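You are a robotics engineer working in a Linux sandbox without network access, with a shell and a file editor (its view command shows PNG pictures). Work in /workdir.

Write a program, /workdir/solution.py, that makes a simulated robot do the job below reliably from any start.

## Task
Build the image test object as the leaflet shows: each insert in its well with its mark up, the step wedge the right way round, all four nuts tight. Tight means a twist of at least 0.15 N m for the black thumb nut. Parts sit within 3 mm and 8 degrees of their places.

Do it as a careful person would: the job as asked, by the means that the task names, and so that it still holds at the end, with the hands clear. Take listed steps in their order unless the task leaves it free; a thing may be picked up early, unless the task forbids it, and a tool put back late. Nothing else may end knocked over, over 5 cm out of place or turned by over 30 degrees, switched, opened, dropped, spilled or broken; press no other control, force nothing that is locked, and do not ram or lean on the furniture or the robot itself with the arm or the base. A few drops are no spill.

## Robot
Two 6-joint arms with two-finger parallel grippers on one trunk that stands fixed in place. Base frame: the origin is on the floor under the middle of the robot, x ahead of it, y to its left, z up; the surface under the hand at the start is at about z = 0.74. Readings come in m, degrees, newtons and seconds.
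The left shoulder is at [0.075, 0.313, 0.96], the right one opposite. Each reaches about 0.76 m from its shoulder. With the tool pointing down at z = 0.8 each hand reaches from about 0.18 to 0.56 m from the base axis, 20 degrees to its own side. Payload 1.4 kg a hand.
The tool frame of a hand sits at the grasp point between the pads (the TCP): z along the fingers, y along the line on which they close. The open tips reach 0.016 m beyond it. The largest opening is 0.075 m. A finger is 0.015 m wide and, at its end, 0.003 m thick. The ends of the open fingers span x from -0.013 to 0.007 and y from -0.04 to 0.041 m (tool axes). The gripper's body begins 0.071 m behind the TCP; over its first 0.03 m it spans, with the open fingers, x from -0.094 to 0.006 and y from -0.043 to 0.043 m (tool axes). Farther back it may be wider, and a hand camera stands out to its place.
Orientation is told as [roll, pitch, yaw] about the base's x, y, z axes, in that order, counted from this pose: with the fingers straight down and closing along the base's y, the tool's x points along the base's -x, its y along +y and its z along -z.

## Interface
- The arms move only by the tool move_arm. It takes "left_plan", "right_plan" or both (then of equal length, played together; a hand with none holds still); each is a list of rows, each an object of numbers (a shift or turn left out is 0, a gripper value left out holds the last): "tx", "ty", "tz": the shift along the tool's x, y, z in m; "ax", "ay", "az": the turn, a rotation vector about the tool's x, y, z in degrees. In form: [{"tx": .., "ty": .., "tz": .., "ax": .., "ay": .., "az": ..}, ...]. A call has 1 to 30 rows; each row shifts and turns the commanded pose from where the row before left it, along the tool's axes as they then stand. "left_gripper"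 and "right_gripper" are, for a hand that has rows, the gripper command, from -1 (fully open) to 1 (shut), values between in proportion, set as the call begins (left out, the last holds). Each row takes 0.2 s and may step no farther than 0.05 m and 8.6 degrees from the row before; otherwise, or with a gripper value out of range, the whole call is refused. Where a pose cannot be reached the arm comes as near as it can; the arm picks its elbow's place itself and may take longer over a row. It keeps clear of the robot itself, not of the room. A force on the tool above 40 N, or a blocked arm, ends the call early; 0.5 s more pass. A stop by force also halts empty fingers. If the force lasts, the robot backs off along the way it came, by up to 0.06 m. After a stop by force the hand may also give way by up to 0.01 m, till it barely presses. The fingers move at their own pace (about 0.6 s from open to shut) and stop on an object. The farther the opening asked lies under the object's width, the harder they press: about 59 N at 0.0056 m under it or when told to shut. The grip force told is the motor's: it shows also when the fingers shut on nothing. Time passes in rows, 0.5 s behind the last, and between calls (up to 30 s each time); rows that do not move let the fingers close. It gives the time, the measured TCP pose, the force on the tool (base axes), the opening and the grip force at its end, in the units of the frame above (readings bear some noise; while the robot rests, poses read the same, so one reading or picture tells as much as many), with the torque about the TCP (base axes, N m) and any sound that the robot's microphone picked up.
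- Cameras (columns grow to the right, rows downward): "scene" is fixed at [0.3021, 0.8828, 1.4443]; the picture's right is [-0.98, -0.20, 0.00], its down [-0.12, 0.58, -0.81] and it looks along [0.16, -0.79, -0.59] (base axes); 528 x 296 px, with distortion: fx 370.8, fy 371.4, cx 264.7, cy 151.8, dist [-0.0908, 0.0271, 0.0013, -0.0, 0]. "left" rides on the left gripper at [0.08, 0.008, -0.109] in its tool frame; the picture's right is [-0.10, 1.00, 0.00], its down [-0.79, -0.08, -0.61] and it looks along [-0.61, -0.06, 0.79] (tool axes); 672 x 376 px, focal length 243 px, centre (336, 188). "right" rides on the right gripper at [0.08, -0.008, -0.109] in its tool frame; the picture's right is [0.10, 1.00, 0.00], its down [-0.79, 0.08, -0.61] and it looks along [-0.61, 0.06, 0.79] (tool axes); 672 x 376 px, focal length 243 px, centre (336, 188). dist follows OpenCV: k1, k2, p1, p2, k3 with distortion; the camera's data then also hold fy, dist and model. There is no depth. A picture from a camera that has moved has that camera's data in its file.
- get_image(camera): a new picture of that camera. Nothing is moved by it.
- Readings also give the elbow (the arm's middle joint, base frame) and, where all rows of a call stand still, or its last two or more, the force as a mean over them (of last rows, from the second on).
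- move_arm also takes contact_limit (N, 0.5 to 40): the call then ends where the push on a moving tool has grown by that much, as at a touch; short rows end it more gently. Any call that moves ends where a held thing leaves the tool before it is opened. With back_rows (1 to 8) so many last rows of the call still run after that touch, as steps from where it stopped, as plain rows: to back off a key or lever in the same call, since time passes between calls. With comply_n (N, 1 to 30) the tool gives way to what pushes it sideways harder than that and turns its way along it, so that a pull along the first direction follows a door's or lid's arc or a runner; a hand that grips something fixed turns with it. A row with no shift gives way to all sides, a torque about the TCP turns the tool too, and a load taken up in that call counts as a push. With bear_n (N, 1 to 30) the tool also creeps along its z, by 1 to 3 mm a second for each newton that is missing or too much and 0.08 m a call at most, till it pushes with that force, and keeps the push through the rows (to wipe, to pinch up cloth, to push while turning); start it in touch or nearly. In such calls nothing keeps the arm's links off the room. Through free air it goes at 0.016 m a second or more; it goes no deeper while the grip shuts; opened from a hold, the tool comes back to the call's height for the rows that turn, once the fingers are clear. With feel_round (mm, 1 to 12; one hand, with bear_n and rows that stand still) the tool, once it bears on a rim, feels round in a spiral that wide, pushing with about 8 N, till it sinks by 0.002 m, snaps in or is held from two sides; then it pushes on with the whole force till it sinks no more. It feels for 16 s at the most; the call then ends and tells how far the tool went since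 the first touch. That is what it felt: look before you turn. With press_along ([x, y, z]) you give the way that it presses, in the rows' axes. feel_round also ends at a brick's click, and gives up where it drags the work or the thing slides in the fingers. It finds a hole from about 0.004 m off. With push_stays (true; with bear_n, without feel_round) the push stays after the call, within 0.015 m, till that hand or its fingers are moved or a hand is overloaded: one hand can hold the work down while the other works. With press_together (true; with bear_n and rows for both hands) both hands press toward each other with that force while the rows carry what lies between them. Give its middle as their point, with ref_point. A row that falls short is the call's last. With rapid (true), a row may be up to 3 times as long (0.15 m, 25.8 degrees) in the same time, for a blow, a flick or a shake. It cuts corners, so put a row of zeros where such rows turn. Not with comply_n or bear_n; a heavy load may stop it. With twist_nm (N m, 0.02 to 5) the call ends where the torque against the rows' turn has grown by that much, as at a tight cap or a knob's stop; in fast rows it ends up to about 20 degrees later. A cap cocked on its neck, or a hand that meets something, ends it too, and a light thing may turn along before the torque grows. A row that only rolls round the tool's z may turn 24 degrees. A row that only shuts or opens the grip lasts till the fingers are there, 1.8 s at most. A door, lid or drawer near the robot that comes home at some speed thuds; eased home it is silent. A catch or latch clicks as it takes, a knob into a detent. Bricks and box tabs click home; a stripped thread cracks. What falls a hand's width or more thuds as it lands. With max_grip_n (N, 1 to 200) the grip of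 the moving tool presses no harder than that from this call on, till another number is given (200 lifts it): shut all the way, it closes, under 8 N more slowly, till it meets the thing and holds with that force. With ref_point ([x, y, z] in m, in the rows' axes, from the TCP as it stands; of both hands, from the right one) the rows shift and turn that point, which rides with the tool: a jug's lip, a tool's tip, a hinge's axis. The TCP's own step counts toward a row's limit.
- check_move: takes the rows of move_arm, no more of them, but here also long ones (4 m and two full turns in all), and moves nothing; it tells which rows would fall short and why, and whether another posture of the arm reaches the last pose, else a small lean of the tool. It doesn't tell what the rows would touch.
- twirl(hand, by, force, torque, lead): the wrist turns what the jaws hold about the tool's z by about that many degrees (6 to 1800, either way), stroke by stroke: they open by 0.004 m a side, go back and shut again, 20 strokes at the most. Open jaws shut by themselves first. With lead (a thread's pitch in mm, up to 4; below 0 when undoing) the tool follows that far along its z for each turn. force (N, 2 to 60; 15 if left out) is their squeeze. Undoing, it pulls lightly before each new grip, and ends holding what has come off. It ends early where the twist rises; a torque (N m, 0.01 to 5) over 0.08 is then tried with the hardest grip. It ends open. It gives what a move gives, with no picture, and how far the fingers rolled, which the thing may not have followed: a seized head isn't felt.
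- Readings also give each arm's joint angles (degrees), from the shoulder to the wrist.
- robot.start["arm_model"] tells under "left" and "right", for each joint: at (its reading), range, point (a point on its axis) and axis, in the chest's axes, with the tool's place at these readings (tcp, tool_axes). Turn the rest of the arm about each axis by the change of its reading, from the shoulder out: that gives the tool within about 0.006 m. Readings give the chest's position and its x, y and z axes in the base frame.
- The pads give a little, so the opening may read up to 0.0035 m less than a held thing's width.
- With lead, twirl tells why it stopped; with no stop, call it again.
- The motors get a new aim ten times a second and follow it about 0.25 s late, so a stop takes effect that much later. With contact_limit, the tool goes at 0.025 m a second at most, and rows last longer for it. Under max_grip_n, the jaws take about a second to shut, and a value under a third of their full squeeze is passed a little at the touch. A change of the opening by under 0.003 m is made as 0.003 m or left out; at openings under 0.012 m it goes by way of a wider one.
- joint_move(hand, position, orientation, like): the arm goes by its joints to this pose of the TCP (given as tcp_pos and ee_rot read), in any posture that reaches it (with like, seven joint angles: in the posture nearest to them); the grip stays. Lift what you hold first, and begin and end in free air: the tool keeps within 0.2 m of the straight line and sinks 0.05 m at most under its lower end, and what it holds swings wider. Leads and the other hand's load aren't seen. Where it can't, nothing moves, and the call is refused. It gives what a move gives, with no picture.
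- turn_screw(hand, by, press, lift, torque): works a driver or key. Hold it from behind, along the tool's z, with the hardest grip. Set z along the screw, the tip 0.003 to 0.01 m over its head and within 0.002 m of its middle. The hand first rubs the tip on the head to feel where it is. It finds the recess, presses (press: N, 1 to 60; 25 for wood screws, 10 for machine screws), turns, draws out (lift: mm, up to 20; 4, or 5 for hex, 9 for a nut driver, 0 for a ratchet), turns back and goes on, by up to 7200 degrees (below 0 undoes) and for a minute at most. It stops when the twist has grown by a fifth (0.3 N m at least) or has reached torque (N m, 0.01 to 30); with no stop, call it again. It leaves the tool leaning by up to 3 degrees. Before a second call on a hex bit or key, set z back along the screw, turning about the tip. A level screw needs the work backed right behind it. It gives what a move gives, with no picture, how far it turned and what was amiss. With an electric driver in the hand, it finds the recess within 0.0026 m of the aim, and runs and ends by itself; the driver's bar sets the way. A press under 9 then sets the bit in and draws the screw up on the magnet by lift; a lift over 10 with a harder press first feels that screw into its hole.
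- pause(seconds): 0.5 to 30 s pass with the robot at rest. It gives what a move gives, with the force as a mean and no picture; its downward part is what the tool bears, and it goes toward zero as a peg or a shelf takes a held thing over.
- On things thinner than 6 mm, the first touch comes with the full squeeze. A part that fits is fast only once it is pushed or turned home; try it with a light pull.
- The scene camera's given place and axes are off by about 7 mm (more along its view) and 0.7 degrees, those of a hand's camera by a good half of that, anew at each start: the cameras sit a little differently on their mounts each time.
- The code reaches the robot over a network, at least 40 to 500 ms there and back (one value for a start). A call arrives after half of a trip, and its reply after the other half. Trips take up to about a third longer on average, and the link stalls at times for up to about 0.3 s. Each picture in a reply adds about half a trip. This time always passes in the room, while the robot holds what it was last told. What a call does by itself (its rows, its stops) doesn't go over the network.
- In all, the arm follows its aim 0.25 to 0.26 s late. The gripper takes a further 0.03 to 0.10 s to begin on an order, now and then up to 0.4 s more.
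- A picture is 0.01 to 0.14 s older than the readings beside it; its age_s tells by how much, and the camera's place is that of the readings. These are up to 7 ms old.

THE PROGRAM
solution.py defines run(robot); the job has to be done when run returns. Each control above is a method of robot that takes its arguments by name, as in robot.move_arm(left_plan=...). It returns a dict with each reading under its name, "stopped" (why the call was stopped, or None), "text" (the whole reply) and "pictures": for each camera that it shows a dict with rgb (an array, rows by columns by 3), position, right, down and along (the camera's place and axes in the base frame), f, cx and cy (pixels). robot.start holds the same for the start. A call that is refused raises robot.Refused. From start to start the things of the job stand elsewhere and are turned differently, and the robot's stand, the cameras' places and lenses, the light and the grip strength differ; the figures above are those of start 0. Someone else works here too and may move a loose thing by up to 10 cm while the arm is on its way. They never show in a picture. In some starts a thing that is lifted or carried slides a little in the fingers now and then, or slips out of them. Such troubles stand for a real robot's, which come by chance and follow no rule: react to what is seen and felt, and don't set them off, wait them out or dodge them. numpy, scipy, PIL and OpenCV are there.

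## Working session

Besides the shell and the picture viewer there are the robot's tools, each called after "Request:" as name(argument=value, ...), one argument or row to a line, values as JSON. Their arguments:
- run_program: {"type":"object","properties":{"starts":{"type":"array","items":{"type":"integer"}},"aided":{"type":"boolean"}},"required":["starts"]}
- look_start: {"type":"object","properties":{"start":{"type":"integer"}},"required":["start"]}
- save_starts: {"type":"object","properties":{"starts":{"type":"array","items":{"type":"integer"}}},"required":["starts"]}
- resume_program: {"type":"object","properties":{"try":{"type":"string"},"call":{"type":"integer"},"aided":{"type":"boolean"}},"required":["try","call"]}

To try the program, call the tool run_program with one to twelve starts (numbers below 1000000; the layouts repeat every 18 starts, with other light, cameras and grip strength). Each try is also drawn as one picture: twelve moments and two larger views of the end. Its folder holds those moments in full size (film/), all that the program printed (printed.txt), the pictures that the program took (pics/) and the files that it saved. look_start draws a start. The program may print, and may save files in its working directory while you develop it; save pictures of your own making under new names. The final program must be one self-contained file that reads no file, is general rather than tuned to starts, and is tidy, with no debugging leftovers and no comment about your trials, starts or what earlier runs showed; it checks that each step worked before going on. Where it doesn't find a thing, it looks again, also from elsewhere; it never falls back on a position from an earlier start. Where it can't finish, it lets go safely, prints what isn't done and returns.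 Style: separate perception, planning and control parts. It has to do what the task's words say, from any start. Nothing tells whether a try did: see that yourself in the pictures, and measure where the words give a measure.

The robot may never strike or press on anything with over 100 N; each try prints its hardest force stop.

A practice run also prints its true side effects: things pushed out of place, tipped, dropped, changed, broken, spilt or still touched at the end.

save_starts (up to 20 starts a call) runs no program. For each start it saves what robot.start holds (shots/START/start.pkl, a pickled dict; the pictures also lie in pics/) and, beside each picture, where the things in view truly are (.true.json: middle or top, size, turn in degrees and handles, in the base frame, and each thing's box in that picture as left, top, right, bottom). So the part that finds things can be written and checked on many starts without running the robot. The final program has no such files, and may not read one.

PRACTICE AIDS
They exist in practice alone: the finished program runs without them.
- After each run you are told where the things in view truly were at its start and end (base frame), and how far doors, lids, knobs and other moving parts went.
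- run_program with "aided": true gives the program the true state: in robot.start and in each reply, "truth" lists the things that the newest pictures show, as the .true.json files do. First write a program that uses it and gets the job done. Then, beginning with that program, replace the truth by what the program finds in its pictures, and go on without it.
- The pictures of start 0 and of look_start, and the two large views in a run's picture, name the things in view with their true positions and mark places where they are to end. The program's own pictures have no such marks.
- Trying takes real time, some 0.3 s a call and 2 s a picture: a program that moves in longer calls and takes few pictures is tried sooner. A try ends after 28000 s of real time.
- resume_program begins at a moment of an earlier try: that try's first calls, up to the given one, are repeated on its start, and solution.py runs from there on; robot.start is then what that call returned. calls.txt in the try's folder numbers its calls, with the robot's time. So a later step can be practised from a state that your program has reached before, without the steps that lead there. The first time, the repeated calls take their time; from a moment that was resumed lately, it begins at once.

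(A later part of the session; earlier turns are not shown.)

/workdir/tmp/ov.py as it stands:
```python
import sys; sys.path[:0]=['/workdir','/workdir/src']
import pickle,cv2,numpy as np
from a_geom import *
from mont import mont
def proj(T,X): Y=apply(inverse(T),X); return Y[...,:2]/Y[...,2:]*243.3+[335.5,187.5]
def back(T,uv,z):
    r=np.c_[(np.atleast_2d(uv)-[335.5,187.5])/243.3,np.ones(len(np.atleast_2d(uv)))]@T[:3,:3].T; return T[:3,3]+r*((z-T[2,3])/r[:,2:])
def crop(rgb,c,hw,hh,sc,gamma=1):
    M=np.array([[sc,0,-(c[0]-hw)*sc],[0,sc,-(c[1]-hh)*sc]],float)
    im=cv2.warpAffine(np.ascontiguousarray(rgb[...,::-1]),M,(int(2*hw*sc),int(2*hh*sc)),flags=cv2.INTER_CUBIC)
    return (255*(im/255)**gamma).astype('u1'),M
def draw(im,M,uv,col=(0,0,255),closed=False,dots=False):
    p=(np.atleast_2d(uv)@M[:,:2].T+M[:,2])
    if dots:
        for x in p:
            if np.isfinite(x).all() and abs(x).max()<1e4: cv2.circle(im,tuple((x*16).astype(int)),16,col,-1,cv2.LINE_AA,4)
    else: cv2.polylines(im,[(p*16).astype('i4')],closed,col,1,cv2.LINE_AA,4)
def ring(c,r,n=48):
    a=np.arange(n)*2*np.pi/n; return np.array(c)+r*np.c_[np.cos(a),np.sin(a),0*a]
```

Request:
run_program(
  starts=[600012,603023,606034,609045,612056,615067,618078,621089,624100,627111,630122,633133],
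)

```text
start 600012: the program ran to its end; ended at 1350 s after 623 calls; force stops 0; side effects: none; picture: runs/071_start600012/film.png
truly, at the start (base frame, m): pink insert plate middle [0.534, 0.039, 0.766], turned 111.0 degrees; blue fibre insert middle [0.545, 0.29, 0.758], turned -90.0 degrees; yellow speck insert middle [0.649, 0.356, 0.758], turned -90.0 degrees; green mass insert middle [0.597, 0.224, 0.758], turned -90.0 degrees; green mass insert middle [0.649, 0.29, 0.758], turned -90.0 degrees; blue fibre insert middle [0.597, 0.356, 0.758], turned -90.0 degrees; yellow speck insert middle [0.545, 0.224, 0.758], turned -90.0 degrees; yellow speck insert middle [0.597, 0.29, 0.758], turned -90.0 degrees; green mass insert middle [0.545, 0.356, 0.758], turned -90.0 degrees; blue fibre insert middle [0.649, 0.224, 0.758], turned -90.0 degrees; step wedge middle [0.441, 0.254, 0.758], turned 0.0 degrees; clear cover plate middle [0.545, -0.176, 0.753], turned 0.0 degrees; red contrast plug middle [0.282, -0.231, 0.751], turned 0.0 degrees; white spacer middle [0.493, 0.356, 0.753], turned -90.0 degrees; white spacer middle [0.493, 0.29, 0.753], turned -90.0 degrees; white spacer middle [0.493, 0.224, 0.753], turned -90.0 degrees
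truly, at the end (base frame, m): pink insert plate middle [0.344, -0.004, 0.766], turned 102.0 degrees; blue fibre insert middle [0.318, -0.065, 0.764], turned 103.0 degrees; yellow speck insert middle [0.392, -0.048, 0.764], turned -113.0 degrees; green mass insert middle [0.302, 0.01, 0.764], turned -167.0 degrees; green mass insert middle [0.385, -0.011, 0.764], turned -169.0 degrees; blue fibre insert middle [0.376, 0.026, 0.764], turned -77.0 degrees; yellow speck insert middle [0.31, -0.027, 0.764], turned -113.0 degrees; yellow speck insert middle [0.339, 0.018, 0.764], turned 176.0 degrees; green mass insert middle [0.355, -0.056, 0.764], turned -113.0 degrees; blue fibre insert middle [0.347, -0.019, 0.764], turned -81.0 degrees; step wedge middle [0.332, 0.054, 0.764], turned 102.0 degrees; clear cover plate middle [0.343, -0.004, 0.788], turned 102.0 degrees; red contrast plug middle [0.344, -0.004, 0.795], turned -4.0 degrees; white spacer middle [0.378, 0.092, 0.77], turned -131.0 degrees; white spacer middle [0.272, 0.069, 0.77], turned -148.0 degrees; white spacer middle [0.415, -0.076, 0.77], turned -20.0 degrees
Trying again: the nut is not where it was.
Trying again: the nut did not go in.
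The test object is built and its nuts are tight.

start 603023: the program ran to its end; ended at 1397 s after 648 calls; force stops 0; side effects: none; picture: runs/071_start603023/film.png
truly, at the start (base frame, m): pink insert plate middle [0.462, -0.017, 0.766], turned 108.0 degrees; blue fibre insert middle [0.545, 0.24, 0.758], turned -90.0 degrees; yellow speck insert middle [0.649, 0.306, 0.758], turned -90.0 degrees; green mass insert middle [0.597, 0.174, 0.758], turned -90.0 degrees; green mass insert middle [0.649, 0.24, 0.758], turned -90.0 degrees; blue fibre insert middle [0.597, 0.306, 0.758], turned -90.0 degrees; yellow speck insert middle [0.545, 0.174, 0.758], turned -90.0 degrees; yellow speck insert middle [0.597, 0.24, 0.758], turned -90.0 degrees; green mass insert middle [0.545, 0.306, 0.758], turned -90.0 degrees; blue fibre insert middle [0.649, 0.174, 0.758], turned -90.0 degrees; step wedge middle [0.441, 0.204, 0.758], turned 0.0 degrees; clear cover plate middle [0.545, -0.226, 0.753], turned 0.0 degrees; red contrast plug middle [0.282, -0.229, 0.751], turned 0.0 degrees; white spacer middle [0.493, 0.306, 0.753], turned -90.0 degrees; white spacer middle [0.493, 0.24, 0.753], turned -90.0 degrees; white spacer middle [0.493, 0.174, 0.753], turned -90.0 degrees
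truly, at the end (base frame, m): pink insert plate middle [0.34, 0.003, 0.766], turned 98.0 degrees; blue fibre insert middle [0.31, -0.055, 0.764], turned 101.0 degrees; yellow speck insert middle [0.384, -0.045, 0.764], turned -115.0 degrees; green mass insert middle [0.3, 0.019, 0.764], turned -136.0 degrees; green mass insert middle [0.379, -0.007, 0.764], turned 180.0 degrees; blue fibre insert middle [0.374, 0.03, 0.764], turned -84.0 degrees; yellow speck insert middle [0.305, -0.017, 0.764], turned 168.0 degrees; yellow speck insert middle [0.337, 0.025, 0.764], turned 166.0 degrees; green mass insert middle [0.347, -0.051, 0.764], turned -119.0 degrees; blue fibre insert middle [0.342, -0.013, 0.764], turned -84.0 degrees; step wedge middle [0.332, 0.062, 0.764], turned 98.0 degrees; clear cover plate middle [0.341, 0.003, 0.788], turned 98.0 degrees; red contrast plug middle [0.34, 0.002, 0.795], turned -11.0 degrees; white spacer middle [0.382, 0.095, 0.77], turned -117.0 degrees; white spacer middle [0.275, 0.081, 0.77], turned -159.0 degrees; white spacer middle [0.405, -0.075, 0.77], turned -149.0 degrees
Trying again: the blue insert did not go in.
Trying again: the blue insert did not go in.
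Trying again: the green insert is not where it was.
The test object is built and its nuts are tight.

start 606034: the program ran to its end; ended at 1219 s after 587 calls; force stops 0; side effects: none; picture: runs/071_start606034/film.png
truly, at the start (base frame, m): pink insert plate middle [0.45, -0.059, 0.766], turned 86.0 degrees; blue fibre insert middle [0.545, 0.19, 0.758], turned -90.0 degrees; yellow speck insert middle [0.649, 0.256, 0.758], turned -90.0 degrees; green mass insert middle [0.597, 0.124, 0.758], turned -90.0 degrees; green mass insert middle [0.649, 0.19, 0.758], turned -90.0 degrees; blue fibre insert middle [0.597, 0.256, 0.758], turned -90.0 degrees; yellow speck insert middle [0.545, 0.124, 0.758], turned -90.0 degrees; yellow speck insert middle [0.597, 0.19, 0.758], turned -90.0 degrees; green mass insert middle [0.545, 0.256, 0.758], turned -90.0 degrees; blue fibre insert middle [0.649, 0.124, 0.758], turned -90.0 degrees; step wedge middle [0.441, 0.154, 0.758], turned 0.0 degrees; clear cover plate middle [0.55, -0.277, 0.753], turned 3.0 degrees; red contrast plug middle [0.323, -0.352, 0.751], turned -147.0 degrees; white spacer middle [0.493, 0.256, 0.753], turned -90.0 degrees; white spacer middle [0.493, 0.19, 0.753], turned -90.0 degrees; white spacer middle [0.493, 0.124, 0.753], turned -90.0 degrees
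truly, at the end (base frame, m): pink insert plate middle [0.325, -0.005, 0.766], turned 97.0 degrees; blue fibre insert middle [0.294, -0.064, 0.764], turned 97.0 degrees; yellow speck insert middle [0.37, -0.055, 0.764], turned -117.0 degrees; green mass insert middle [0.284, 0.011, 0.764], turned -158.0 degrees; green mass insert middle [0.364, -0.017, 0.764], turned -155.0 degrees; blue fibre insert middle [0.359, 0.021, 0.764], turned -84.0 degrees; yellow speck insert middle [0.289, -0.026, 0.764], turned -47.0 degrees; yellow speck insert middle [0.322, 0.016, 0.764], turned -118.0 degrees; green mass insert middle [0.332, -0.059, 0.764], turned 115.0 degrees; blue fibre insert middle [0.327, -0.021, 0.764], turned -77.0 degrees; step wedge middle [0.318, 0.053, 0.764], turned 97.0 degrees; clear cover plate middle [0.325, -0.006, 0.788], turned -82.0 degrees; red contrast plug middle [0.325, -0.006, 0.795], turned -103.0 degrees; white spacer middle [0.367, 0.087, 0.77], turned -118.0 degrees; white spacer middle [0.26, 0.073, 0.77], turned -134.0 degrees; white spacer middle [0.389, -0.084, 0.77], turned -132.0 degrees
The test object is built and its nuts are tight.

start 609045: the program ran to its end; ended at 1210 s after 588 calls; force stops 0; side effects: none; picture: runs/071_start609045/film.png
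truly, at the start (base frame, m): pink insert plate middle [0.494, -0.076, 0.766], turned -93.0 degrees; blue fibre insert middle [0.545, 0.19, 0.758], turned -90.0 degrees; yellow speck insert middle [0.649, 0.256, 0.758], turned -90.0 degrees; green mass insert middle [0.597, 0.124, 0.758], turned -90.0 degrees; green mass insert middle [0.649, 0.19, 0.758], turned -90.0 degrees; blue fibre insert middle [0.597, 0.256, 0.758], turned -90.0 degrees; yellow speck insert middle [0.545, 0.124, 0.758], turned -90.0 degrees; yellow speck insert middle [0.597, 0.19, 0.758], turned -90.0 degrees; green mass insert middle [0.545, 0.256, 0.758], turned -90.0 degrees; blue fibre insert middle [0.649, 0.124, 0.758], turned -90.0 degrees; step wedge middle [0.441, 0.154, 0.758], turned 0.0 degrees; clear cover plate middle [0.545, -0.281, 0.753], turned -3.0 degrees; red contrast plug middle [0.307, -0.36, 0.751], turned -179.0 degrees; white spacer middle [0.493, 0.256, 0.753], turned -90.0 degrees; white spacer middle [0.493, 0.19, 0.753], turned -90.0 degrees; white spacer middle [0.493, 0.124, 0.753], turned -90.0 degrees
truly, at the end (base frame, m): pink insert plate middle [0.328, -0.007, 0.766], turned -82.0 degrees; blue fibre insert middle [0.357, 0.052, 0.764], turned -70.0 degrees; yellow speck insert middle [0.282, 0.042, 0.764], turned -159.0 degrees; green mass insert middle [0.368, -0.024, 0.764], turned -156.0 degrees; green mass insert middle [0.288, 0.004, 0.764], turned -157.0 degrees; blue fibre insert middle [0.293, -0.034, 0.764], turned 93.0 degrees; yellow speck insert middle [0.364, 0.013, 0.764], turned -160.0 degrees; green mass insert middle [0.321, 0.047, 0.764], turned 130.0 degrees; blue fibre insert middle [0.326, 0.009, 0.764], turned -81.0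 degrees; step wedge middle [0.335, -0.066, 0.764], turned -83.0 degrees; clear cover plate middle [0.327, -0.008, 0.788], turned -83.0 degrees; red contrast plug middle [0.327, -0.008, 0.795], turned -117.0 degrees; white spacer middle [0.285, -0.1, 0.77], turned -155.0 degrees; white spacer middle [0.262, 0.071, 0.77], turned -134.0 degrees; black thumb nut middle [0.263, 0.071, 0.791], turned 67.0 degrees; black thumb nut middle [0.285, -0.1, 0.791], turned -43.0 degrees
The test object is built and its nuts are tight.

start 612056: the program ran to its end; ended at 1262 s after 574 calls; force stops 0; side effects: none; picture: runs/071_start612056/film.png
truly, at the start (base frame, m): pink insert plate middle [0.537, 0.061, 0.766], turned -179.0 degrees; blue fibre insert middle [0.545, 0.29, 0.758], turned -90.0 degrees; yellow speck insert middle [0.649, 0.356, 0.758], turned -90.0 degrees; green mass insert middle [0.597, 0.224, 0.758], turned -90.0 degrees; green mass insert middle [0.649, 0.29, 0.758], turned -90.0 degrees; blue fibre insert middle [0.597, 0.356, 0.758], turned -90.0 degrees; yellow speck insert middle [0.545, 0.224, 0.758], turned -90.0 degrees; yellow speck insert middle [0.597, 0.29, 0.758], turned -90.0 degrees; green mass insert middle [0.545, 0.356, 0.758], turned -90.0 degrees; blue fibre insert middle [0.649, 0.224, 0.758], turned -90.0 degrees; step wedge middle [0.441, 0.254, 0.758], turned 0.0 degrees; clear cover plate middle [0.529, -0.175, 0.753], turned 5.0 degrees; red contrast plug middle [0.436, -0.292, 0.755], turned -85.0 degrees; white spacer middle [0.493, 0.356, 0.753], turned -90.0 degrees; white spacer middle [0.493, 0.29, 0.753], turned -90.0 degrees; white spacer middle [0.493, 0.224, 0.753], turned -90.0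 degrees
truly, at the end (base frame, m): pink insert plate middle [0.344, -0.008, 0.766], turned 100.0 degrees; blue fibre insert middle [0.316, -0.068, 0.764], turned 100.0 degrees; yellow speck insert middle [0.391, -0.055, 0.764], turned -115.0 degrees; green mass insert middle [0.303, 0.007, 0.764], turned -170.0 degrees; green mass insert middle [0.384, -0.018, 0.764], turned -168.0 degrees; blue fibre insert middle [0.377, 0.02, 0.764], turned -77.0 degrees; yellow speck insert middle [0.309, -0.031, 0.764], turned 173.0 degrees; yellow speck insert middle [0.341, 0.013, 0.764], turned 168.0 degrees; green mass insert middle [0.354, -0.062, 0.764], turned -9.0 degrees; blue fibre insert middle [0.347, -0.024, 0.764], turned -83.0 degrees; step wedge middle [0.333, 0.05, 0.764], turned 100.0 degrees; clear cover plate middle [0.345, -0.009, 0.788], turned 100.0 degrees; red contrast plug middle [0.345, -0.009, 0.795], turned -42.0 degrees; white spacer middle [0.382, 0.085, 0.77], turned -139.0 degrees; white spacer middle [0.277, 0.066, 0.77], turned -143.0 degrees; white spacer middle [0.413, -0.083, 0.77], turned -132.0 degrees
The test object is built and its nuts are tight.

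start 615067: the program ran to its end; ended at 1282 s after 571 calls; force stops 0; side effects: none; picture: runs/071_start615067/film.png
truly, at the start (base frame, m): pink insert plate middle [0.478, -0.064, 0.766], turned -81.0 degrees; blue fibre insert middle [0.545, 0.19, 0.758], turned -90.0 degrees; yellow speck insert middle [0.649, 0.256, 0.758], turned -90.0 degrees; green mass insert middle [0.597, 0.124, 0.758], turned -90.0 degrees; green mass insert middle [0.649, 0.19, 0.758], turned -90.0 degrees; blue fibre insert middle [0.597, 0.256, 0.758], turned -90.0 degrees; yellow speck insert middle [0.545, 0.124, 0.758], turned -90.0 degrees; yellow speck insert middle [0.597, 0.19, 0.758], turned -90.0 degrees; green mass insert middle [0.545, 0.256, 0.758], turned -90.0 degrees; blue fibre insert middle [0.649, 0.124, 0.758], turned -90.0 degrees; step wedge middle [0.441, 0.154, 0.758], turned 0.0 degrees; clear cover plate middle [0.545, -0.276, 0.753], turned 0.0 degrees; red contrast plug middle [0.319, -0.384, 0.751], turned 58.0 degrees; white spacer middle [0.493, 0.256, 0.753], turned -90.0 degrees; white spacer middle [0.493, 0.19, 0.753], turned -90.0 degrees; white spacer middle [0.493, 0.124, 0.753], turned -90.0 degrees
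truly, at the end (base frame, m): pink insert plate middle [0.346, -0.002, 0.766], turned -81.0 degrees; blue fibre insert middle [0.375, 0.057, 0.764], turned -70.0 degrees; yellow speck insert middle [0.301, 0.045, 0.764], turned -168.0 degrees; green mass insert middle [0.387, -0.018, 0.764], turned -151.0 degrees; green mass insert middle [0.306, 0.008, 0.764], turned -146.0 degrees; blue fibre insert middle [0.312, -0.03, 0.764], turned 96.0 degrees; yellow speck insert middle [0.382, 0.02, 0.764], turned -10.0 degrees; green mass insert middle [0.337, 0.051, 0.764], turned 114.0 degrees; blue fibre insert middle [0.344, 0.013, 0.764], turned -74.0 degrees; step wedge middle [0.355, -0.061, 0.764], turned -81.0 degrees; clear cover plate middle [0.346, -0.002, 0.788], turned 98.0 degrees; red contrast plug middle [0.347, -0.002, 0.795], turned 121.0 degrees; white spacer middle [0.306, -0.095, 0.77], turned 173.0 degrees; white spacer middle [0.412, -0.079, 0.77], turned -116.0 degrees; white spacer middle [0.279, 0.075, 0.77], turned -172.0 degrees; black thumb nut middle [0.279, 0.075, 0.791], turned 35.0 degrees
The test object is built and its nuts are tight.

start 618078: the program ran to its end; ended at 1476 s after 610 calls; force stops 0; side effects: none; picture: runs/071_start618078/film.png
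truly, at the start (base frame, m): pink insert plate middle [0.477, 0.081, 0.766], turned 33.0 degrees; blue fibre insert middle [0.545, 0.336, 0.758], turned -90.0 degrees; yellow speck insert middle [0.65, 0.402, 0.758], turned -90.0 degrees; green mass insert middle [0.597, 0.27, 0.758], turned -90.0 degrees; green mass insert middle [0.649, 0.336, 0.758], turned -90.0 degrees; blue fibre insert middle [0.598, 0.402, 0.758], turned -90.0 degrees; yellow speck insert middle [0.545, 0.27, 0.758], turned -90.0 degrees; yellow speck insert middle [0.597, 0.336, 0.758], turned -90.0 degrees; green mass insert middle [0.546, 0.402, 0.758], turned -90.0 degrees; blue fibre insert middle [0.649, 0.27, 0.758], turned -90.0 degrees; step wedge middle [0.441, 0.301, 0.758], turned 0.0 degrees; clear cover plate middle [0.545, -0.126, 0.753], turned 0.0 degrees; red contrast plug middle [0.42, -0.255, 0.755], turned 78.0 degrees; white spacer middle [0.494, 0.403, 0.753], turned -90.0 degrees; white spacer middle [0.493, 0.337, 0.753], turned -90.0 degrees; white spacer middle [0.442, 0.403, 0.753], turned -90.0 degrees
truly, at the end (base frame, m): pink insert plate middle [0.313, -0.009, 0.766], turned 92.0 degrees; blue fibre insert middle [0.276, -0.064, 0.764], turned -88.0 degrees; yellow speck insert middle [0.352, -0.062, 0.764], turned -125.0 degrees; green mass insert middle [0.274, 0.012, 0.764], turned -177.0 degrees; green mass insert middle [0.351, -0.024, 0.764], turned -178.0 degrees; blue fibre insert middle [0.35, 0.014, 0.764], turned -87.0 degrees; yellow speck insert middle [0.275, -0.026, 0.764], turned 165.0 degrees; yellow speck insert middle [0.312, 0.013, 0.764], turned 166.0 degrees; green mass insert middle [0.315, -0.063, 0.764], turned -162.0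 degrees; blue fibre insert middle [0.314, -0.025, 0.764], turned -89.0 degrees; step wedge middle [0.311, 0.05, 0.764], turned 92.0 degrees; clear cover plate middle [0.312, -0.008, 0.788], turned 92.0 degrees; red contrast plug middle [0.312, -0.008, 0.795], turned 98.0 degrees; white spacer middle [0.365, 0.079, 0.77], turned -146.0 degrees; white spacer middle [0.256, 0.076, 0.77], turned -160.0 degrees; white spacer middle [0.37, -0.094, 0.77], turned -160.0 degrees
The test object is built and its nuts are tight.

start 621089: the program ran to its end; ended at 1357 s after 597 calls; force stops 0; side effects: none; picture: runs/071_start621089/film.png
truly, at the start (base frame, m): pink insert plate middle [0.491, 0.016, 0.766], turned 161.0 degrees; blue fibre insert middle [0.545, 0.24, 0.758], turned -90.0 degrees; yellow speck insert middle [0.649, 0.306, 0.758], turned -90.0 degrees; green mass insert middle [0.597, 0.174, 0.758], turned -90.0 degrees; green mass insert middle [0.649, 0.24, 0.758], turned -90.0 degrees; blue fibre insert middle [0.597, 0.306, 0.758], turned -90.0 degrees; yellow speck insert middle [0.545, 0.174, 0.758], turned -90.0 degrees; yellow speck insert middle [0.597, 0.24, 0.758], turned -90.0 degrees; green mass insert middle [0.545, 0.306, 0.758], turned -90.0 degrees; blue fibre insert middle [0.649, 0.174, 0.758], turned -90.0 degrees; step wedge middle [0.441, 0.204, 0.758], turned 0.0 degrees; clear cover plate middle [0.537, -0.2, 0.753], turned 0.0 degrees; red contrast plug middle [0.357, -0.276, 0.751], turned 29.0 degrees; white spacer middle [0.493, 0.306, 0.753], turned -90.0 degrees; white spacer middle [0.493, 0.24, 0.753], turned -90.0 degrees; white spacer middle [0.493, 0.174, 0.753], turned -90.0 degrees
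truly, at the end (base frame, m): pink insert plate middle [0.355, 0.003, 0.766], turned 102.0 degrees; blue fibre insert middle [0.329, -0.058, 0.764], turned 103.0 degrees; yellow speck insert middle [0.403, -0.043, 0.764], turned -112.0 degrees; green mass insert middle [0.313, 0.017, 0.764], turned -147.0 degrees; green mass insert middle [0.395, -0.006, 0.764], turned -168.0 degrees; blue fibre insert middle [0.388, 0.032, 0.764], turned 101.0 degrees; yellow speck insert middle [0.321, -0.021, 0.764], turned 173.0 degrees; yellow speck insert middle [0.35, 0.024, 0.764], turned 173.0 degrees; green mass insert middle [0.366, -0.05, 0.764], turned 135.0 degrees; blue fibre insert middle [0.358, -0.013, 0.764], turned -80.0 degrees; step wedge middle [0.342, 0.06, 0.764], turned 102.0 degrees; clear cover plate middle [0.355, 0.002, 0.788], turned 102.0 degrees; red contrast plug middle [0.355, 0.001, 0.795], turned 77.0 degrees; white spacer middle [0.391, 0.098, 0.77], turned -114.0 degrees; white spacer middle [0.426, -0.071, 0.77], turned -132.0 degrees; white spacer middle [0.284, 0.075, 0.77], turned 100.0 degrees
Trying again: the spacer is not where it was.
Trying again: the nut is not where it was.
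The test object is built and its nuts are tight.

start 624100: the program ran to its end; ended at 1351 s after 621 calls; force stops 0; side effects: none; picture: runs/071_start624100/film.png
truly, at the start (base frame, m): pink insert plate middle [0.463, 0.134, 0.766], turned 98.0 degrees; blue fibre insert middle [0.545, 0.39, 0.758], turned -90.0 degrees; yellow speck insert middle [0.649, 0.456, 0.758], turned -90.0 degrees; green mass insert middle [0.597, 0.324, 0.758], turned -90.0 degrees; green mass insert middle [0.649, 0.39, 0.758], turned -90.0 degrees; blue fibre insert middle [0.597, 0.456, 0.758], turned -90.0 degrees; yellow speck insert middle [0.545, 0.324, 0.758], turned -90.0 degrees; yellow speck insert middle [0.597, 0.39, 0.758], turned -90.0 degrees; green mass insert middle [0.545, 0.456, 0.758], turned -90.0 degrees; blue fibre insert middle [0.649, 0.324, 0.758], turned -90.0 degrees; step wedge middle [0.441, 0.354, 0.758], turned 0.0 degrees; clear cover plate middle [0.556, -0.079, 0.753], turned -4.0 degrees; red contrast plug middle [0.35, -0.17, 0.751], turned -40.0 degrees; white spacer middle [0.493, 0.456, 0.753], turned -90.0 degrees; white spacer middle [0.493, 0.39, 0.753], turned -90.0 degrees; white spacer middle [0.493, 0.324, 0.753], turned -90.0 degrees
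truly, at the end (base frame, m): pink insert plate middle [0.336, -0.013, 0.766], turned 88.0 degrees; blue fibre insert middle [0.295, -0.065, 0.764], turned -98.0 degrees; yellow speck insert middle [0.372, -0.068, 0.764], turned -131.0 degrees; green mass insert middle [0.299, 0.011, 0.764], turned 180.0 degrees; green mass insert middle [0.334, -0.067, 0.764], turned 174.0 degrees; blue fibre insert middle [0.375, 0.007, 0.764], turned -92.0 degrees; yellow speck insert middle [0.297, -0.027, 0.764], turned -126.0 degrees; yellow speck insert middle [0.337, 0.009, 0.764], turned 162.0 degrees; green mass insert middle [0.373, -0.031, 0.764], turned -164.0 degrees; blue fibre insert middle [0.335, -0.029, 0.764], turned -93.0 degrees; step wedge middle [0.338, 0.046, 0.764], turned 88.0 degrees; clear cover plate middle [0.335, -0.014, 0.788], turned -92.0 degrees; red contrast plug middle [0.335, -0.014, 0.795], turned -5.0 degrees; white spacer middle [0.394, 0.071, 0.77], turned -127.0 degrees; white spacer middle [0.386, -0.101, 0.77], turned -147.0 degrees; white spacer middle [0.278, -0.097, 0.77], turned 171.0 degrees
Trying again: the yellow insert is not home in its seat.
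The test object is built and its nuts are tight.

start 627111: the program ran to its end; ended at 1393 s after 619 calls; force stops 0; side effects: none; picture: runs/071_start627111/film.png
truly, at the start (base frame, m): pink insert plate middle [0.467, -0.003, 0.766], turned -78.0 degrees; blue fibre insert middle [0.545, 0.24, 0.758], turned -90.0 degrees; yellow speck insert middle [0.649, 0.306, 0.758], turned -90.0 degrees; green mass insert middle [0.597, 0.174, 0.758], turned -90.0 degrees; green mass insert middle [0.649, 0.24, 0.758], turned -90.0 degrees; blue fibre insert middle [0.597, 0.306, 0.758], turned -90.0 degrees; yellow speck insert middle [0.545, 0.174, 0.758], turned -90.0 degrees; yellow speck insert middle [0.597, 0.24, 0.758], turned -90.0 degrees; green mass insert middle [0.545, 0.306, 0.758], turned -90.0 degrees; blue fibre insert middle [0.649, 0.174, 0.758], turned -90.0 degrees; step wedge middle [0.441, 0.204, 0.758], turned 0.0 degrees; clear cover plate middle [0.551, -0.211, 0.753], turned -2.0 degrees; red contrast plug middle [0.444, -0.315, 0.755], turned -92.0 degrees; white spacer middle [0.493, 0.306, 0.753], turned -90.0 degrees; white spacer middle [0.493, 0.24, 0.753], turned -90.0 degrees; white spacer middle [0.493, 0.174, 0.753], turned -90.0 degrees
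truly, at the end (base frame, m): pink insert plate middle [0.35, -0.001, 0.766], turned -79.0 degrees; blue fibre insert middle [0.377, 0.059, 0.764], turned -81.0 degrees; yellow speck insert middle [0.302, 0.045, 0.764], turned -155.0 degrees; green mass insert middle [0.391, -0.016, 0.764], turned -108.0 degrees; green mass insert middle [0.309, 0.008, 0.764], turned -165.0 degrees; blue fibre insert middle [0.316, -0.031, 0.764], turned -76.0 degrees; yellow speck insert middle [0.384, 0.021, 0.764], turned -153.0 degrees; green mass insert middle [0.339, 0.052, 0.764], turned 112.0 degrees; blue fibre insert middle [0.347, 0.014, 0.764], turned -65.0 degrees; step wedge middle [0.361, -0.06, 0.764], turned -79.0 degrees; clear cover plate middle [0.35, -0.002, 0.788], turned 100.0 degrees; red contrast plug middle [0.35, -0.002, 0.795], turned -44.0 degrees; white spacer middle [0.312, -0.096, 0.77], turned 177.0 degrees; white spacer middle [0.281, 0.073, 0.77], turned -130.0 degrees; white spacer middle [0.387, 0.093, 0.77], turned -112.0 degrees; black thumb nut middle [0.28, 0.073, 0.791], turned 69.0 degrees
Trying again: stopped in row 5 (left hand): the held thing left the tool.
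Trying again: the nut did not go in.
The test object is built and its nuts are tight.

start 630122: the program ran to its end; ended at 1650 s after 679 calls; force stops 0; side effects: none; picture: runs/071_start630122/film.png
truly, at the start (base frame, m): pink insert plate middle [0.454, -0.053, 0.766], turned 90.0 degrees; blue fibre insert middle [0.545, 0.19, 0.758], turned -90.0 degrees; yellow speck insert middle [0.649, 0.256, 0.758], turned -90.0 degrees; green mass insert middle [0.597, 0.124, 0.758], turned -90.0 degrees; green mass insert middle [0.649, 0.19, 0.758], turned -90.0 degrees; blue fibre insert middle [0.597, 0.256, 0.758], turned -90.0 degrees; yellow speck insert middle [0.545, 0.124, 0.758], turned -90.0 degrees; yellow speck insert middle [0.597, 0.19, 0.758], turned -90.0 degrees; green mass insert middle [0.545, 0.256, 0.758], turned -90.0 degrees; blue fibre insert middle [0.649, 0.124, 0.758], turned -90.0 degrees; step wedge middle [0.441, 0.154, 0.758], turned 0.0 degrees; clear cover plate middle [0.545, -0.276, 0.753], turned 0.0 degrees; red contrast plug middle [0.392, -0.306, 0.751], turned -173.0 degrees; white spacer middle [0.493, 0.256, 0.753], turned -90.0 degrees; white spacer middle [0.493, 0.19, 0.753], turned -90.0 degrees; white spacer middle [0.493, 0.124, 0.753], turned -90.0 degrees
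truly, at the end (base frame, m): pink insert plate middle [0.328, 0.0, 0.766], turned 99.0 degrees; blue fibre insert middle [0.299, -0.059, 0.764], turned -78.0 degrees; yellow speck insert middle [0.374, -0.047, 0.764], turned -50.0 degrees; green mass insert middle [0.287, 0.016, 0.764], turned -135.0 degrees; green mass insert middle [0.368, -0.01, 0.764], turned -155.0 degrees; blue fibre insert middle [0.362, 0.028, 0.764], turned -81.0 degrees; yellow speck insert middle [0.293, -0.022, 0.764], turned -116.0 degrees; yellow speck insert middle [0.324, 0.022, 0.764], turned 172.0 degrees; green mass insert middle [0.337, -0.053, 0.764], turned -158.0 degrees; blue fibre insert middle [0.33, -0.016, 0.764], turned -84.0 degrees; step wedge middle [0.319, 0.058, 0.764], turned 99.0 degrees; clear cover plate middle [0.329, -0.001, 0.788], turned -82.0 degrees; red contrast plug middle [0.328, -0.001, 0.795], turned -128.0 degrees; white spacer middle [0.368, 0.093, 0.77], turned -115.0 degrees; white spacer middle [0.262, 0.077, 0.77], turned -103.0 degrees; white spacer middle [0.395, -0.077, 0.77], turned -155.0 degrees
Trying again: the yellow insert is not where it was.
Trying again: the yellow insert did not go in.
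Trying again: the yellow insert did not go in.
Trying again: the yellow insert did not go in.
Trying again: the nut is not tight yet.
The test object is built and its nuts are tight.

start 633133: the program ran to its end; ended at 1226 s after 574 calls; force stops 0; side effects: none; picture: runs/071_start633133/film.png
truly, at the start (base frame, m): pink insert plate middle [0.485, 0.086, 0.766], turned -144.0 degrees; blue fibre insert middle [0.545, 0.34, 0.758], turned -90.0 degrees; yellow speck insert middle [0.649, 0.406, 0.758], turned -90.0 degrees; green mass insert middle [0.597, 0.274, 0.758], turned -90.0 degrees; green mass insert middle [0.649, 0.34, 0.758], turned -90.0 degrees; blue fibre insert middle [0.597, 0.406, 0.758], turned -90.0 degrees; yellow speck insert middle [0.545, 0.274, 0.758], turned -90.0 degrees; yellow speck insert middle [0.597, 0.34, 0.758], turned -90.0 degrees; green mass insert middle [0.545, 0.406, 0.758], turned -90.0 degrees; blue fibre insert middle [0.649, 0.274, 0.758], turned -90.0 degrees; step wedge middle [0.441, 0.304, 0.758], turned 0.0 degrees; clear cover plate middle [0.54, -0.125, 0.753], turned -2.0 degrees; red contrast plug middle [0.243, -0.199, 0.751], turned -148.0 degrees; white spacer middle [0.493, 0.406, 0.753], turned -90.0 degrees; white spacer middle [0.493, 0.34, 0.753], turned -90.0 degrees; white spacer middle [0.493, 0.274, 0.753], turned -90.0 degrees
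truly, at the end (base frame, m): pink insert plate middle [0.334, -0.014, 0.766], turned -93.0 degrees; blue fibre insert middle [0.375, 0.038, 0.764], turned -99.0 degrees; yellow speck insert middle [0.299, 0.042, 0.764], turned -163.0 degrees; green mass insert middle [0.37, -0.038, 0.764], turned -131.0 degrees; green mass insert middle [0.297, 0.004, 0.764], turned 178.0 degrees; blue fibre insert middle [0.294, -0.034, 0.764], turned 84.0 degrees; yellow speck insert middle [0.373, -0.001, 0.764], turned 117.0 degrees; green mass insert middle [0.337, 0.04, 0.764], turned -57.0 degrees; blue fibre insert middle [0.334, 0.001, 0.764], turned -95.0 degrees; step wedge middle [0.33, -0.073, 0.764], turned -94.0 degrees; clear cover plate middle [0.334, -0.015, 0.788], turned 86.0 degrees; red contrast plug middle [0.334, -0.015, 0.795], turned 172.0 degrees; white spacer middle [0.275, -0.096, 0.77], turned -171.0 degrees; white spacer middle [0.285, 0.075, 0.77], turned -149.0 degrees; white spacer middle [0.393, 0.068, 0.77], turned -153.0 degrees; black thumb nut middle [0.285, 0.075, 0.791], turned 66.0 degrees
The test object is built and its nuts are tight.
```

```bash
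cd /workdir && ls -t tmp | head -40 && cat tmp/u3.py && ls runs/071_start615067 && ls runs/071_start615067/pics | wc -l && cat runs/071_start615067/printed.txt | tail -20
```

```text
solution_071.py
cfg.json
y3.py
w1.py
e1.py
m.png
solution_069.py
src_069
dev_solution.py
y2.py
y1.py
src_066
src_061
src_052
src_049
src_044
src_037
src_035
src_031
src_030
src_029
src_old
__pycache__
w3.py
w9.py
w8.py
wa.py
w7.py
w6.py
w5.py
w4.py
w2.py
solution_061.py
x14.py
x13.py
xc.py
xb.py
xa.py
x12.py
x11.py
import sys,glob,cv2,json,numpy as np
sys.path.insert(0,'tmp')
from ov import mont
# u3 RUN: the last own picture of each try of a run
ims=[]
for d in sorted(glob.glob('runs/%s_*'%sys.argv[1])):
    f=sorted(glob.glob(d+'/pics/*.png'),key=lambda f:int(f.split('/')[-1].split('_')[0]))[-1]
    im=cv2.resize(cv2.imread(f)[:330,90:600],None,fx=.75,fy=.75,interpolation=cv2.INTER_AREA)
    cv2.putText(im,d[9:],(3,12),0,.45,(255,255,0)); ims.append(im)
mont(ims,'tmp/m.png',4,1)
calls.txt
film
film.png
pics
printed.txt
solution.py
220
The test object is built and its nuts are tight.
```

```bash
cd /workdir && cat src/i_job.py
```

```text
from h_arm import *
# ----------------------------------------------------------------------------
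# Control: the job
# ----------------------------------------------------------------------------

TOUR = [(75, 0.19, 0), (25, 0.15, 0), (10, 0.16, 35), (-25, 0.2, 0), (-75, 0.17, 0)]
SURVEY = [(0.3, 0.1, 0.27, 0), (0.3, 0.33, 0.25, 0), (0.48, 0.27, 0.22, 55), (0.6, 0.37, 0.2, 0),
          (0.6, 0.17, 0.2, 0), (0.48, 0.27, 0.22, -55)]
OVER_STUDS = STUD_HEIGHT + 0.008
CLEAR_HEIGHT = PLATE_TOP + 0.07
NUT_GRIP, NUT_OPENING = 25, NUT.width + 0.016
SNUG, TIGHT = 0.24, 0.33


class Job:
    """Builds the test object.

    toured holds where the plate lay when each arm was last calibrated, and berth where it was last brought.
    """

    def __init__(self, robot):
        self.arms = {arm.model: arm for arm in (Arm(robot, "right"), Arm(robot, "left"))}
        self.bench, self.toured, self.berth, self.done, self.active = Bench(), {}, None, [], None

    # Looking around

    def park(self, arm):
        if np.abs(arm.joints - PARK).max() > 5:
            arm.travel(PARK, self.bench.blocks())

    def use(self, arm):
        """Gets the other arm out of the way, and this one calibrated where the plate now lies."""
        for other in self.arms.values():
            if other is not arm:
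                self.park(other)
        self.active = arm
        if plate_shift(self.toured[arm], self.bench.plate) > 0.06:
            self.tour(arm)
        return arm

    def look_at(self, arm, target, height, swing, tilt=0):
        """A view of target; None if the arm cannot give one."""
        blocks = self.bench.blocks()
        joints = viewpoint(arm.model, blocks, target, height, swing, tilt)
        if joints is None:
            return None
        with contextlib.suppress(OutOfReach):
            arm.travel(joints, blocks, None if arm.held else OPEN)
        return arm.find_held(arm.look()) if arm.held else arm.look()

    def tour(self, arm):
        """Calibrates an arm by views of the plate from several sides, and returns these.

        The other arm's tour tells where the plate lies, unless it has moved since.
        """
        bench, model = self.bench, arm.model
        anchor = next((plate for other, plate in self.toured.items()
                       if other is not arm and plate_shift(plate, bench.plate) < 0.06), None)
        for _ in range(3):
            sightings, views = [], []
            for swing, height, tilt in TOUR:
                view = self.look_at(arm, bench.plate[:3, 3], height, swing, tilt)
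                fit = view and bench.track_plate(view)
                if fit:
                    sightings.append((arm.joints, inverse(view.camera) @ fit.pose, fit.deviation))
                    bench.plate = model.calibrate(sightings, anchor)
                    views.append(view)
            if len(views) > 2 and model.misfit < 1.6:
                break
            anchor = None
        else:
            raise Setback(f"the {arm.hand} arm could not be calibrated")
        for view, (joints, _, _) in zip(views, sightings):
            view.camera = model.camera(joints)
        model.known += [(sighting, bench.plate) for sighting in sightings]
        self.toured[arm] = bench.plate
        return views

    def survey(self, arm):
        views = [self.look_at(arm, np.array([x, arm.model.side * y, TABLE]), height, swing)
                 for x, y, height, swing in SURVEY]
        return list(filter(None, views))

    def get_bearings(self):
        bench, views = self.bench, []
        for arm, other in itertools.permutations(self.arms.values()):
            self.park(other)
            self.active = arm
            for swing in (30, -10, 60):
                arm.travel(viewpoint(arm.model, bench.blocks(), WORK_CENTRE, 0.27, swing), bench.blocks())
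                if arm.tune_camera() and bench.track_plate(arm.look(), 0.2):
                    break
            else:
                raise Setback("the pink plate was not found")
            views += self.tour(arm) + self.survey(arm)
        for view in views:
            bench.ground.add(view)
        bench.ground.clear(bench.plate)
        bench.observe(views)
        for kind in KINDS:
            self.search(kind, next((part.pose[:3, 3] for part in bench.likeliest(kind)), WORK_CENTRE))

    def find_plate(self, arm):
        """Finds the plate from where the hand is, or else from elsewhere; tells whether it lies as it did."""
        bench, before, joints = self.bench, self.bench.plate, arm.joints
        if not bench.track_plate(arm.find_held(arm.look()) if arm.held else arm.look()):
            views = (self.look_at(arm, before[:3, 3], 0.22, swing) for swing in (0, 50, -50))
            if not any(view and bench.track_plate(view) for view in views):
                raise Setback("the pink plate was lost from sight")
        still = plate_shift(before, bench.plate) < 0.012
        if still and arm.joints is not joints:
            arm.travel(joints, bench.blocks())
        return still

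    def approach(self, arm, goal, width=None):
        """Goes to the tool pose that goal gives over the plate, and follows the plate if it has moved."""
        for _ in range(3):
            arm.travel(goal(), self.bench.blocks(), width)
            if self.find_plate(arm):
                return
        raise Setback("the pink plate does not lie still")

    # The plate

    def bring_plate(self):
        """Slides the plate to where the arms reach all its open seats, unless it still lies there."""
        if self.berth is not None and plate_shift(self.berth, self.bench.plate) < 0.025:
            return
        for _ in range(5):
            places = plate_route(self.bench, self.arms)
            choice = places and choose_haul(self.bench, self.arms, places)
            if not choice:
                break
            self.haul(self.use(self.arms[choice[0]]), *choice[1:])
        self.berth = self.bench.plate

    def haul(self, arm, handle, hold, plates):
        """Takes the plate by a handle and slides it. By a web, the hand also bears some of its weight."""
        bench, opening, planned = self.bench, handle.width + 0.017, self.bench.plate
        self.approach(arm, lambda: shifted(bench.plate @ hold, UP * (OVER_STUDS + WELL_DEPTH)), opening)
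        arm.slide(shifted(bench.plate @ hold, UP * (handle.height - handle.grip + 0.008)), free=True)
        if not self.find_plate(arm) or plate_shift(planned, bench.plate) > 0.02:
            raise Setback("the pink plate has moved")
        start = bench.plate @ hold
        arm.slide(shifted(start, UP * (handle.height - handle.grip + 0.006)), start, pace=0.005)
        arm.close(40)
        if not arm.holds(handle.width):
            raise Setback(f"the fingers missed the {handle.name}")
        tools = [shifted(plate @ hold, UP * (bench.plate[2, 3] - PLATE_TOP)) for plate in plates]
        steps = np.diff([tool[:3, 3] for tool in [start] + tools], axis=0)
        pushes = 2.5 * steps / np.maximum(np.linalg.norm(steps, axis=1, keepdims=True), 0.003)
        try:
            arm.trace(tools, push=pushes + 3.5 * UP * (handle is WEB), relax=False)
        finally:
            arm.release(opening)
            bench.plate = levelled(arm.tool @ inverse(hold), PLATE_TOP)
            arm.rise(0.06)
            self.find_plate(arm)

    # Taking and putting

    def plan(self, parts, seat):
        """The first of some parts that can be taken, and how: the arm, the opening, the grasp, and
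        where to set the part down if it cannot go straight to its seat."""
        for room, part in itertools.product((TAKING, TAKING / 2), parts):
            choice = (choose_righting(self.bench, self.arms, part, room) if part.fallen
                      else choose_grasp(self.bench, self.arms, part, seat, room))
            if choice:
                return part, self.arms[choice[0]], part.kind.across(choice[1]) + room, *choice[1:]
        for part in parts:
            part.doubt()
        raise Setback(f"no {seat.kind.name} can be reached" if parts else f"no {seat.kind.name} was found")

    def take(self, seat):
        """Picks up a part for a seat. Returns the arm, and where to set the part down if it must be."""
        bench, kind = self.bench, seat.kind
        parts = sorted(bench.likeliest(kind), key=lambda part: apart(part.pose, bench.plate))
        for _ in range(4):
            part, arm, opening, grasp, spot = self.plan(parts, seat)
            planned, over = part.pose, UP * headroom(kind, part.pose, part.pose @ grasp)
            self.use(arm).travel(shifted(planned @ grasp, over + 0.012 * UP), bench.blocks(), opening)
            if not bench.confirm(arm.look(), part) and part.doubts < 2:
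                part.doubt()
                raise Setback(f"the {kind.name} is not where it was")
            if apart(part.pose, planned) < 0.013 and np.linalg.norm(difference(part.pose, planned)[3:]) < 10:
                break
        else:
            raise Setback(f"the {kind.name} does not lie still")
        width = kind.across(grasp)
        self.straddle(arm, part.pose @ grasp, over, width)
        arm.close()
        if not arm.holds(width):
            part.doubt()
            raise Setback(f"the fingers missed the {kind.name}")
        arm.held, arm.grip = part, inverse(arm.tool) @ part.pose
        arm.grip[1, 3] = -arm.grip[1, 2] * (kind.grip + 0.005 - kind.height / 2) * (not part.fallen)
        bench.parts.remove(part)
        return arm, spot

    @staticmethod
    def straddle(arm, tool, over, width):
        """Lowers the open fingers around a part. Where they land on something, they try
        to either side if the part barely fits between them, and then with a smaller opening."""
        arm.slide(shifted(tool, over + 0.008 * UP), tool, pace=0.008, free=True)
        for step in (0.002, -0.004, 0.006, -0.008) if width + LEAVING > OPEN else ():
            if arm.tool[2, 3] > tool[2, 3] + 0.005:
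                tool = tool @ pose((0, step, 0))
                arm.slide(shifted(tool, over + 0.006 * UP), tool, pace=0.006)
        if arm.tool[2, 3] > tool[2, 3] + 0.003:
            arm.slide(shifted(tool, -0.001 * UP), pace=0.003, width=width + LEAVING)

    def let_go(self, arm):
        """Opens the fingers a little and lifts them clear of the part, which it returns."""
        part, kind, frame = arm.held, arm.held.kind, arm.tool @ arm.grip
        part.pose, part.views, part.seat = kind.settled(frame), [], None
        arm.release(arm.held_width + LEAVING)
        arm.rise(headroom(kind, frame, arm.tool) + 0.018)
        return part

    def set_down(self, arm, spot):
        """Sets the held part on the table."""
        arm.travel(shifted(spot @ inverse(arm.grip), UP * 0.015), self.bench.blocks())
        arm.slide(shifted(spot @ inverse(arm.grip), -0.003 * UP), pace=0.006)
        self.bench.parts.append(self.let_go(arm))

    def seated_tool(self, arm, seat):
        """The tool's pose with the held part home in a seat."""
        bench, kind, frame = self.bench, seat.kind, self.bench.home(seat)
        if kind is NUT:
            spin = stroke(arm.model, frame, bench.blocks())[1] - bearing(inverse(arm.grip)[:3, 1]) + 90
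        else:
            spin = choose_spin(arm.model, kind, arm.grip, frame, bench.blocks())
        if spin is None:
            raise Setback(f"the {kind.name} cannot be put in as it is held")
        return lambda rise=0.0: shifted(spun(bench.plate @ seat.frame, spin) @ inverse(arm.grip), rise * UP)

    def put(self, arm, seat):
        """Lowers the held part into its seat."""
        kind, tool = seat.kind, self.seated_tool(arm, seat)
        high = max(OVER_STUDS - seat.frame[2, 3] + kind.height / 2, seat.depth + 0.009)
        for attempt in range(4 if kind is NUT else 3):
            self.approach(arm, lambda: tool(high))
            arm.slide(tool(seat.depth + 0.007), tool(seat.depth + 0.004), free=True)
            arm.press([tool(seat.depth + rise / 1000) for rise in (2.5, 1, -0.5, -1.5, -2, -2, -2, -2)],
                      np.array([0, 0, 0, 1, 4, 7, 10, 11]) / 1000)
            if self.screw(arm, seat, tool, attempt > 0) if kind is NUT else self.sink(arm, seat, tool):
                return
        raise Setback(f"the {kind.name} did not go in")

    def sink(self, arm, seat, tool):
        """Feels round where the part may bear on a rim, and takes it home once it is in; tells whether it is."""
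        def rise():
            return arm.tool[2, 3] - tool()[2, 3]

        def feel_round():
            arm.press([shifted(tool(rise()), 0.006 * share * heading(1440 * share))
                       for share in np.linspace(0, 1, 30)], 0.008)

        if rise() > seat.depth - 0.005 or seat.kind is WEDGE:
            feel_round()
        if rise() > seat.depth - 0.004:
            return False
        if rise() > 0.001:
            arm.slide(shifted(arm.tool, -UP * (rise() + 0.004)), pace=0.008)
        if rise() > 0.003:
            feel_round()
        return rise() < 0.004 and apart(arm.tool, tool()) < 0.007

    def screw(self, arm, seat, tool, seek):
        """Gives the nut a first turn, with seek after feeling round for the stud; tells whether the thread holds it."""
        frame = self.bench.plate @ seat.frame
        _, first, last = stroke(arm.model, self.bench.home(seat), self.bench.blocks())
        down = tool(arm.tool[2, 3] - tool()[2, 3])
        if seek:
            arm.press([shifted(down, 0.004 * math.sin(math.pi * share) * heading(1080 * share))
                       for share in np.linspace(0, 1, 20)], 0.01)
        arm.press(rolls(down, frame, last - first), 0.011, rapid=True)
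        before = arm.tool
        arm.slide(shifted(before, 0.012 * UP), pace=0.006)
        threaded = arm.tool[2, 3] - before[2, 3] < 0.0043 + 0.001 * arm.load
        if threaded:
            arm.slide(before)
        return threaded

    def inspect(self, arm, seat):
        """Makes sure that a seat's part is home, if need be by looking from elsewhere too.

        A part that is not there, or sits badly and is no nut, leaves the seat open again.
        """
        bench, seen, lodgings = self.bench, False, []
        for swing in (None, 40, -40):
            view = arm.look() if swing is None else self.look_at(arm, (bench.plate @ seat.frame)[:3, 3], 0.15, swing)
            if view and bench.track_plate(view):
                seen, lodging = True, bench.lodging(view, seat)
                lodgings += [] if lodging is None else [lodging]
                if lodgings and np.median([seat.flaw(lodging) for lodging in lodgings]) < 1:
                    return
        if seen and not (lodgings and seat.kind is NUT):
            bench.filled.remove(seat)
            bench.parts += [Part(seat.kind, bench.plate @ seat.frame @ lodging, 1.0, seat) for lodging in lodgings[:1]]
            seat.play *= 1.5
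        raise Setback(f"the {seat.kind.name} is not home in its seat")

    # The nuts

    @contextlib.contextmanager
    def at_nut(self, arm, seat, share):
        """Has the open fingers around the nut on a stud, so far through a stroke, and lifts them off afterwards.

        Gives the tool's pose, the nut's frame and the angle of a stroke.
        """
        bench = self.bench
        _, first, last = stroke(arm.model, bench.home(seat), bench.blocks())
        grasp = seat.frame @ grasp_pose(NUT, first + share * (last - first), 0)
        self.approach(arm, lambda: shifted(bench.plate @ grasp, 0.028 * UP), NUT_OPENING)
        arm.slide(shifted(bench.plate @ grasp, 0.024 * UP), bench.plate @ grasp, free=True)
        yield bench.plate @ grasp, bench.plate @ seat.frame, last - first
        arm.release(NUT_OPENING)
        arm.rise(0.03)

    def run_down(self, arm, seat):
        """Turns the nut on a stud in quick strokes till it resists."""
        with self.at_nut(arm, seat, 0) as (tool, frame, angle), contextlib.suppress(Setback):
            onward = rolls(tool, frame, angle)
            for _ in range(16):
                arm.close(NUT_GRIP)
                if not arm.holds(NUT.width) or arm.twist(onward, 0.004, SNUG, rapid=True):
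                    break
                arm.trace([arm.tool] + rolls(onward[-1], frame, -angle), width=NUT_OPENING, rapid=True, relax=False)

    def pull_tight(self, arm, seat):
        """Turns the nut on a stud slowly, with the hardest grip, till it stands the twist."""
        with self.at_nut(arm, seat, 0.5) as (_, frame, _):
            arm.close(200)
            tight = arm.twist([rolls(arm.tool, frame, -angle)[-1] for angle in range(1, 29)], 0.0, TIGHT)
            if not (tight and arm.holds(NUT.width)):
                raise Setback("the nut is not tight yet")

    def tighten(self, seat):
        """Tightens the nut on a stud, with the arm at work unless the other does it much more easily."""
        frame, blocks = self.bench.home(seat), self.bench.blocks()
        arm = self.use(self.arms[min(self.arms, key=lambda model: stroke(model, frame, blocks)[0]
                                     - (model is self.active.model))])
        self.run_down(arm, seat)
        self.inspect(arm, seat)
        self.pull_tight(arm, seat)

    # Setbacks

    def close_ups(self, point):
        arm = min(self.arms.values(), key=lambda arm: arm.model.distance(point))
        return [(arm, point * (1, 1, 0) + UP * TABLE, 0.19, swing) for swing in (0, 60, -60)]

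    def search(self, kind, near):
        """Looks for parts of a kind till none is missing: around a point, then all over the table,
        and more closely at whatever it has only glimpsed."""
        bench, examined = self.bench, []
        stops = self.close_ups(near) + [
            (self.arms[model], np.array([x, model.side * y, TABLE]), height - 0.03, swing + 20)
            for model in sorted(self.arms, key=lambda model: model.distance(near)) for x, y, height, swing in SURVEY]
        while stops and len(bench.likeliest(kind)) < bench.missing(kind):
            arm, *stop = stops.pop(0)
            view = self.look_at(self.use(arm), *stop)
            if view:
                bench.track_plate(view)
                bench.observe([view], fallen=True)
            for part in bench.parts:
                if part.kind is kind and view in part.views and part not in examined + bench.likeliest(kind):
                    examined.append(part)
                    stops[:0] = self.close_ups(part.pose[:3, 3])[:2]

    def free_hand(self, arm):
        """Sets down what the fingers still hold, and lifts them clear."""
        bench = self.bench
        if arm.held and arm.holds(arm.held_width):
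            kind = arm.held.kind
            frame = kind.settled(arm.tool @ arm.grip)
            hands = [(arm.model, 180 - lean_of(arm.tool))]
            for spot, spin in itertools.product(itertools.islice(free_spots(bench, kind, hands, [frame[:3, 3]]), 8),
                                                (0, 45, -45, 90, -90)):
                goal = kind.resting(spun(spot, spin) @ pose(rotation=frame[:3, :3]), TABLE)
                if effort(arm.model, goal @ inverse(arm.grip), arm.held_width + LEAVING, bench.blocks()) < math.inf:
                    return self.set_down(arm, goal)
            raise Setback(f"there is no room to set the {kind.name} down")
        arm.release(np.clip(arm.width + LEAVING, 0.02, OPEN))
        if arm.tool[2, 3] < CLEAR_HEIGHT - 0.005:
            arm.rise(CLEAR_HEIGHT - arm.tool[2, 3])

    def recover(self, seat):
        """Frees the hand after a setback and looks for a part that is lost, first in its seat."""
        bench, arm, kind = self.bench, self.active, seat.kind
        tool = arm.tool
        self.free_hand(arm)
        if len(bench.likeliest(kind)) < bench.missing(kind) and apart(tool, bench.plate @ seat.frame) < 0.08:
            if seat not in bench.filled:
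                bench.filled.append(seat)
                with contextlib.suppress(Setback):
                    self.inspect(arm, seat)
        self.search(kind, tool[:3, 3])

    # The steps

    def fill(self, seat):
        """Brings a part into a seat, or else to where it can be taken for that."""
        if not self.bench.likeliest(seat.kind):
            self.search(seat.kind, WORK_CENTRE)
        arm, spot = self.take(seat)
        if spot is None:
            self.put(arm, seat)
            self.let_go(arm)
            self.bench.filled.append(seat)
        else:
            self.set_down(arm, spot)

    def finish(self, seat):
        if seat.kind is NUT:
            self.tighten(seat)
        else:
            self.inspect(self.active, seat)
        self.done.append(seat)

    def complete(self, seat):
        """Works on a seat till it is done, and recovers from setbacks."""
        troubled = False
        for _ in range(16):
            try:
                if troubled:
                    self.recover(seat)
                troubled = False
                self.bring_plate()
                if seat not in self.bench.filled:
                    self.fill(seat)
                if seat in self.bench.filled:
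                    self.finish(seat)
                    return
            except Setback as setback:
                print(f"Trying again: {setback}.")
                troubled = True
        raise Setback(f"the {seat.kind.name} could not be put in")

    def withdraw(self):
        """Lets go safely and takes both hands away."""
        for step, arm in itertools.product((self.free_hand, self.park), self.arms.values()):
            with contextlib.suppress(Setback):
                step(arm)

    def steps(self):
        return [self.get_bearings] + [functools.partial(self.complete, seat) for seat in self.bench.seats]


def run(robot):
    job = Job(robot)
    try:
        for step in job.steps():
            step()
    except Setback as setback:
        print(f"Giving up: {setback}.")
    finally:
        job.withdraw()
    left = [seat.kind.name for seat in job.bench.seats if seat not in job.done]
    print(f"Not done: {', '.join(left)}." if left else "The test object is built and its nuts are tight.")
```

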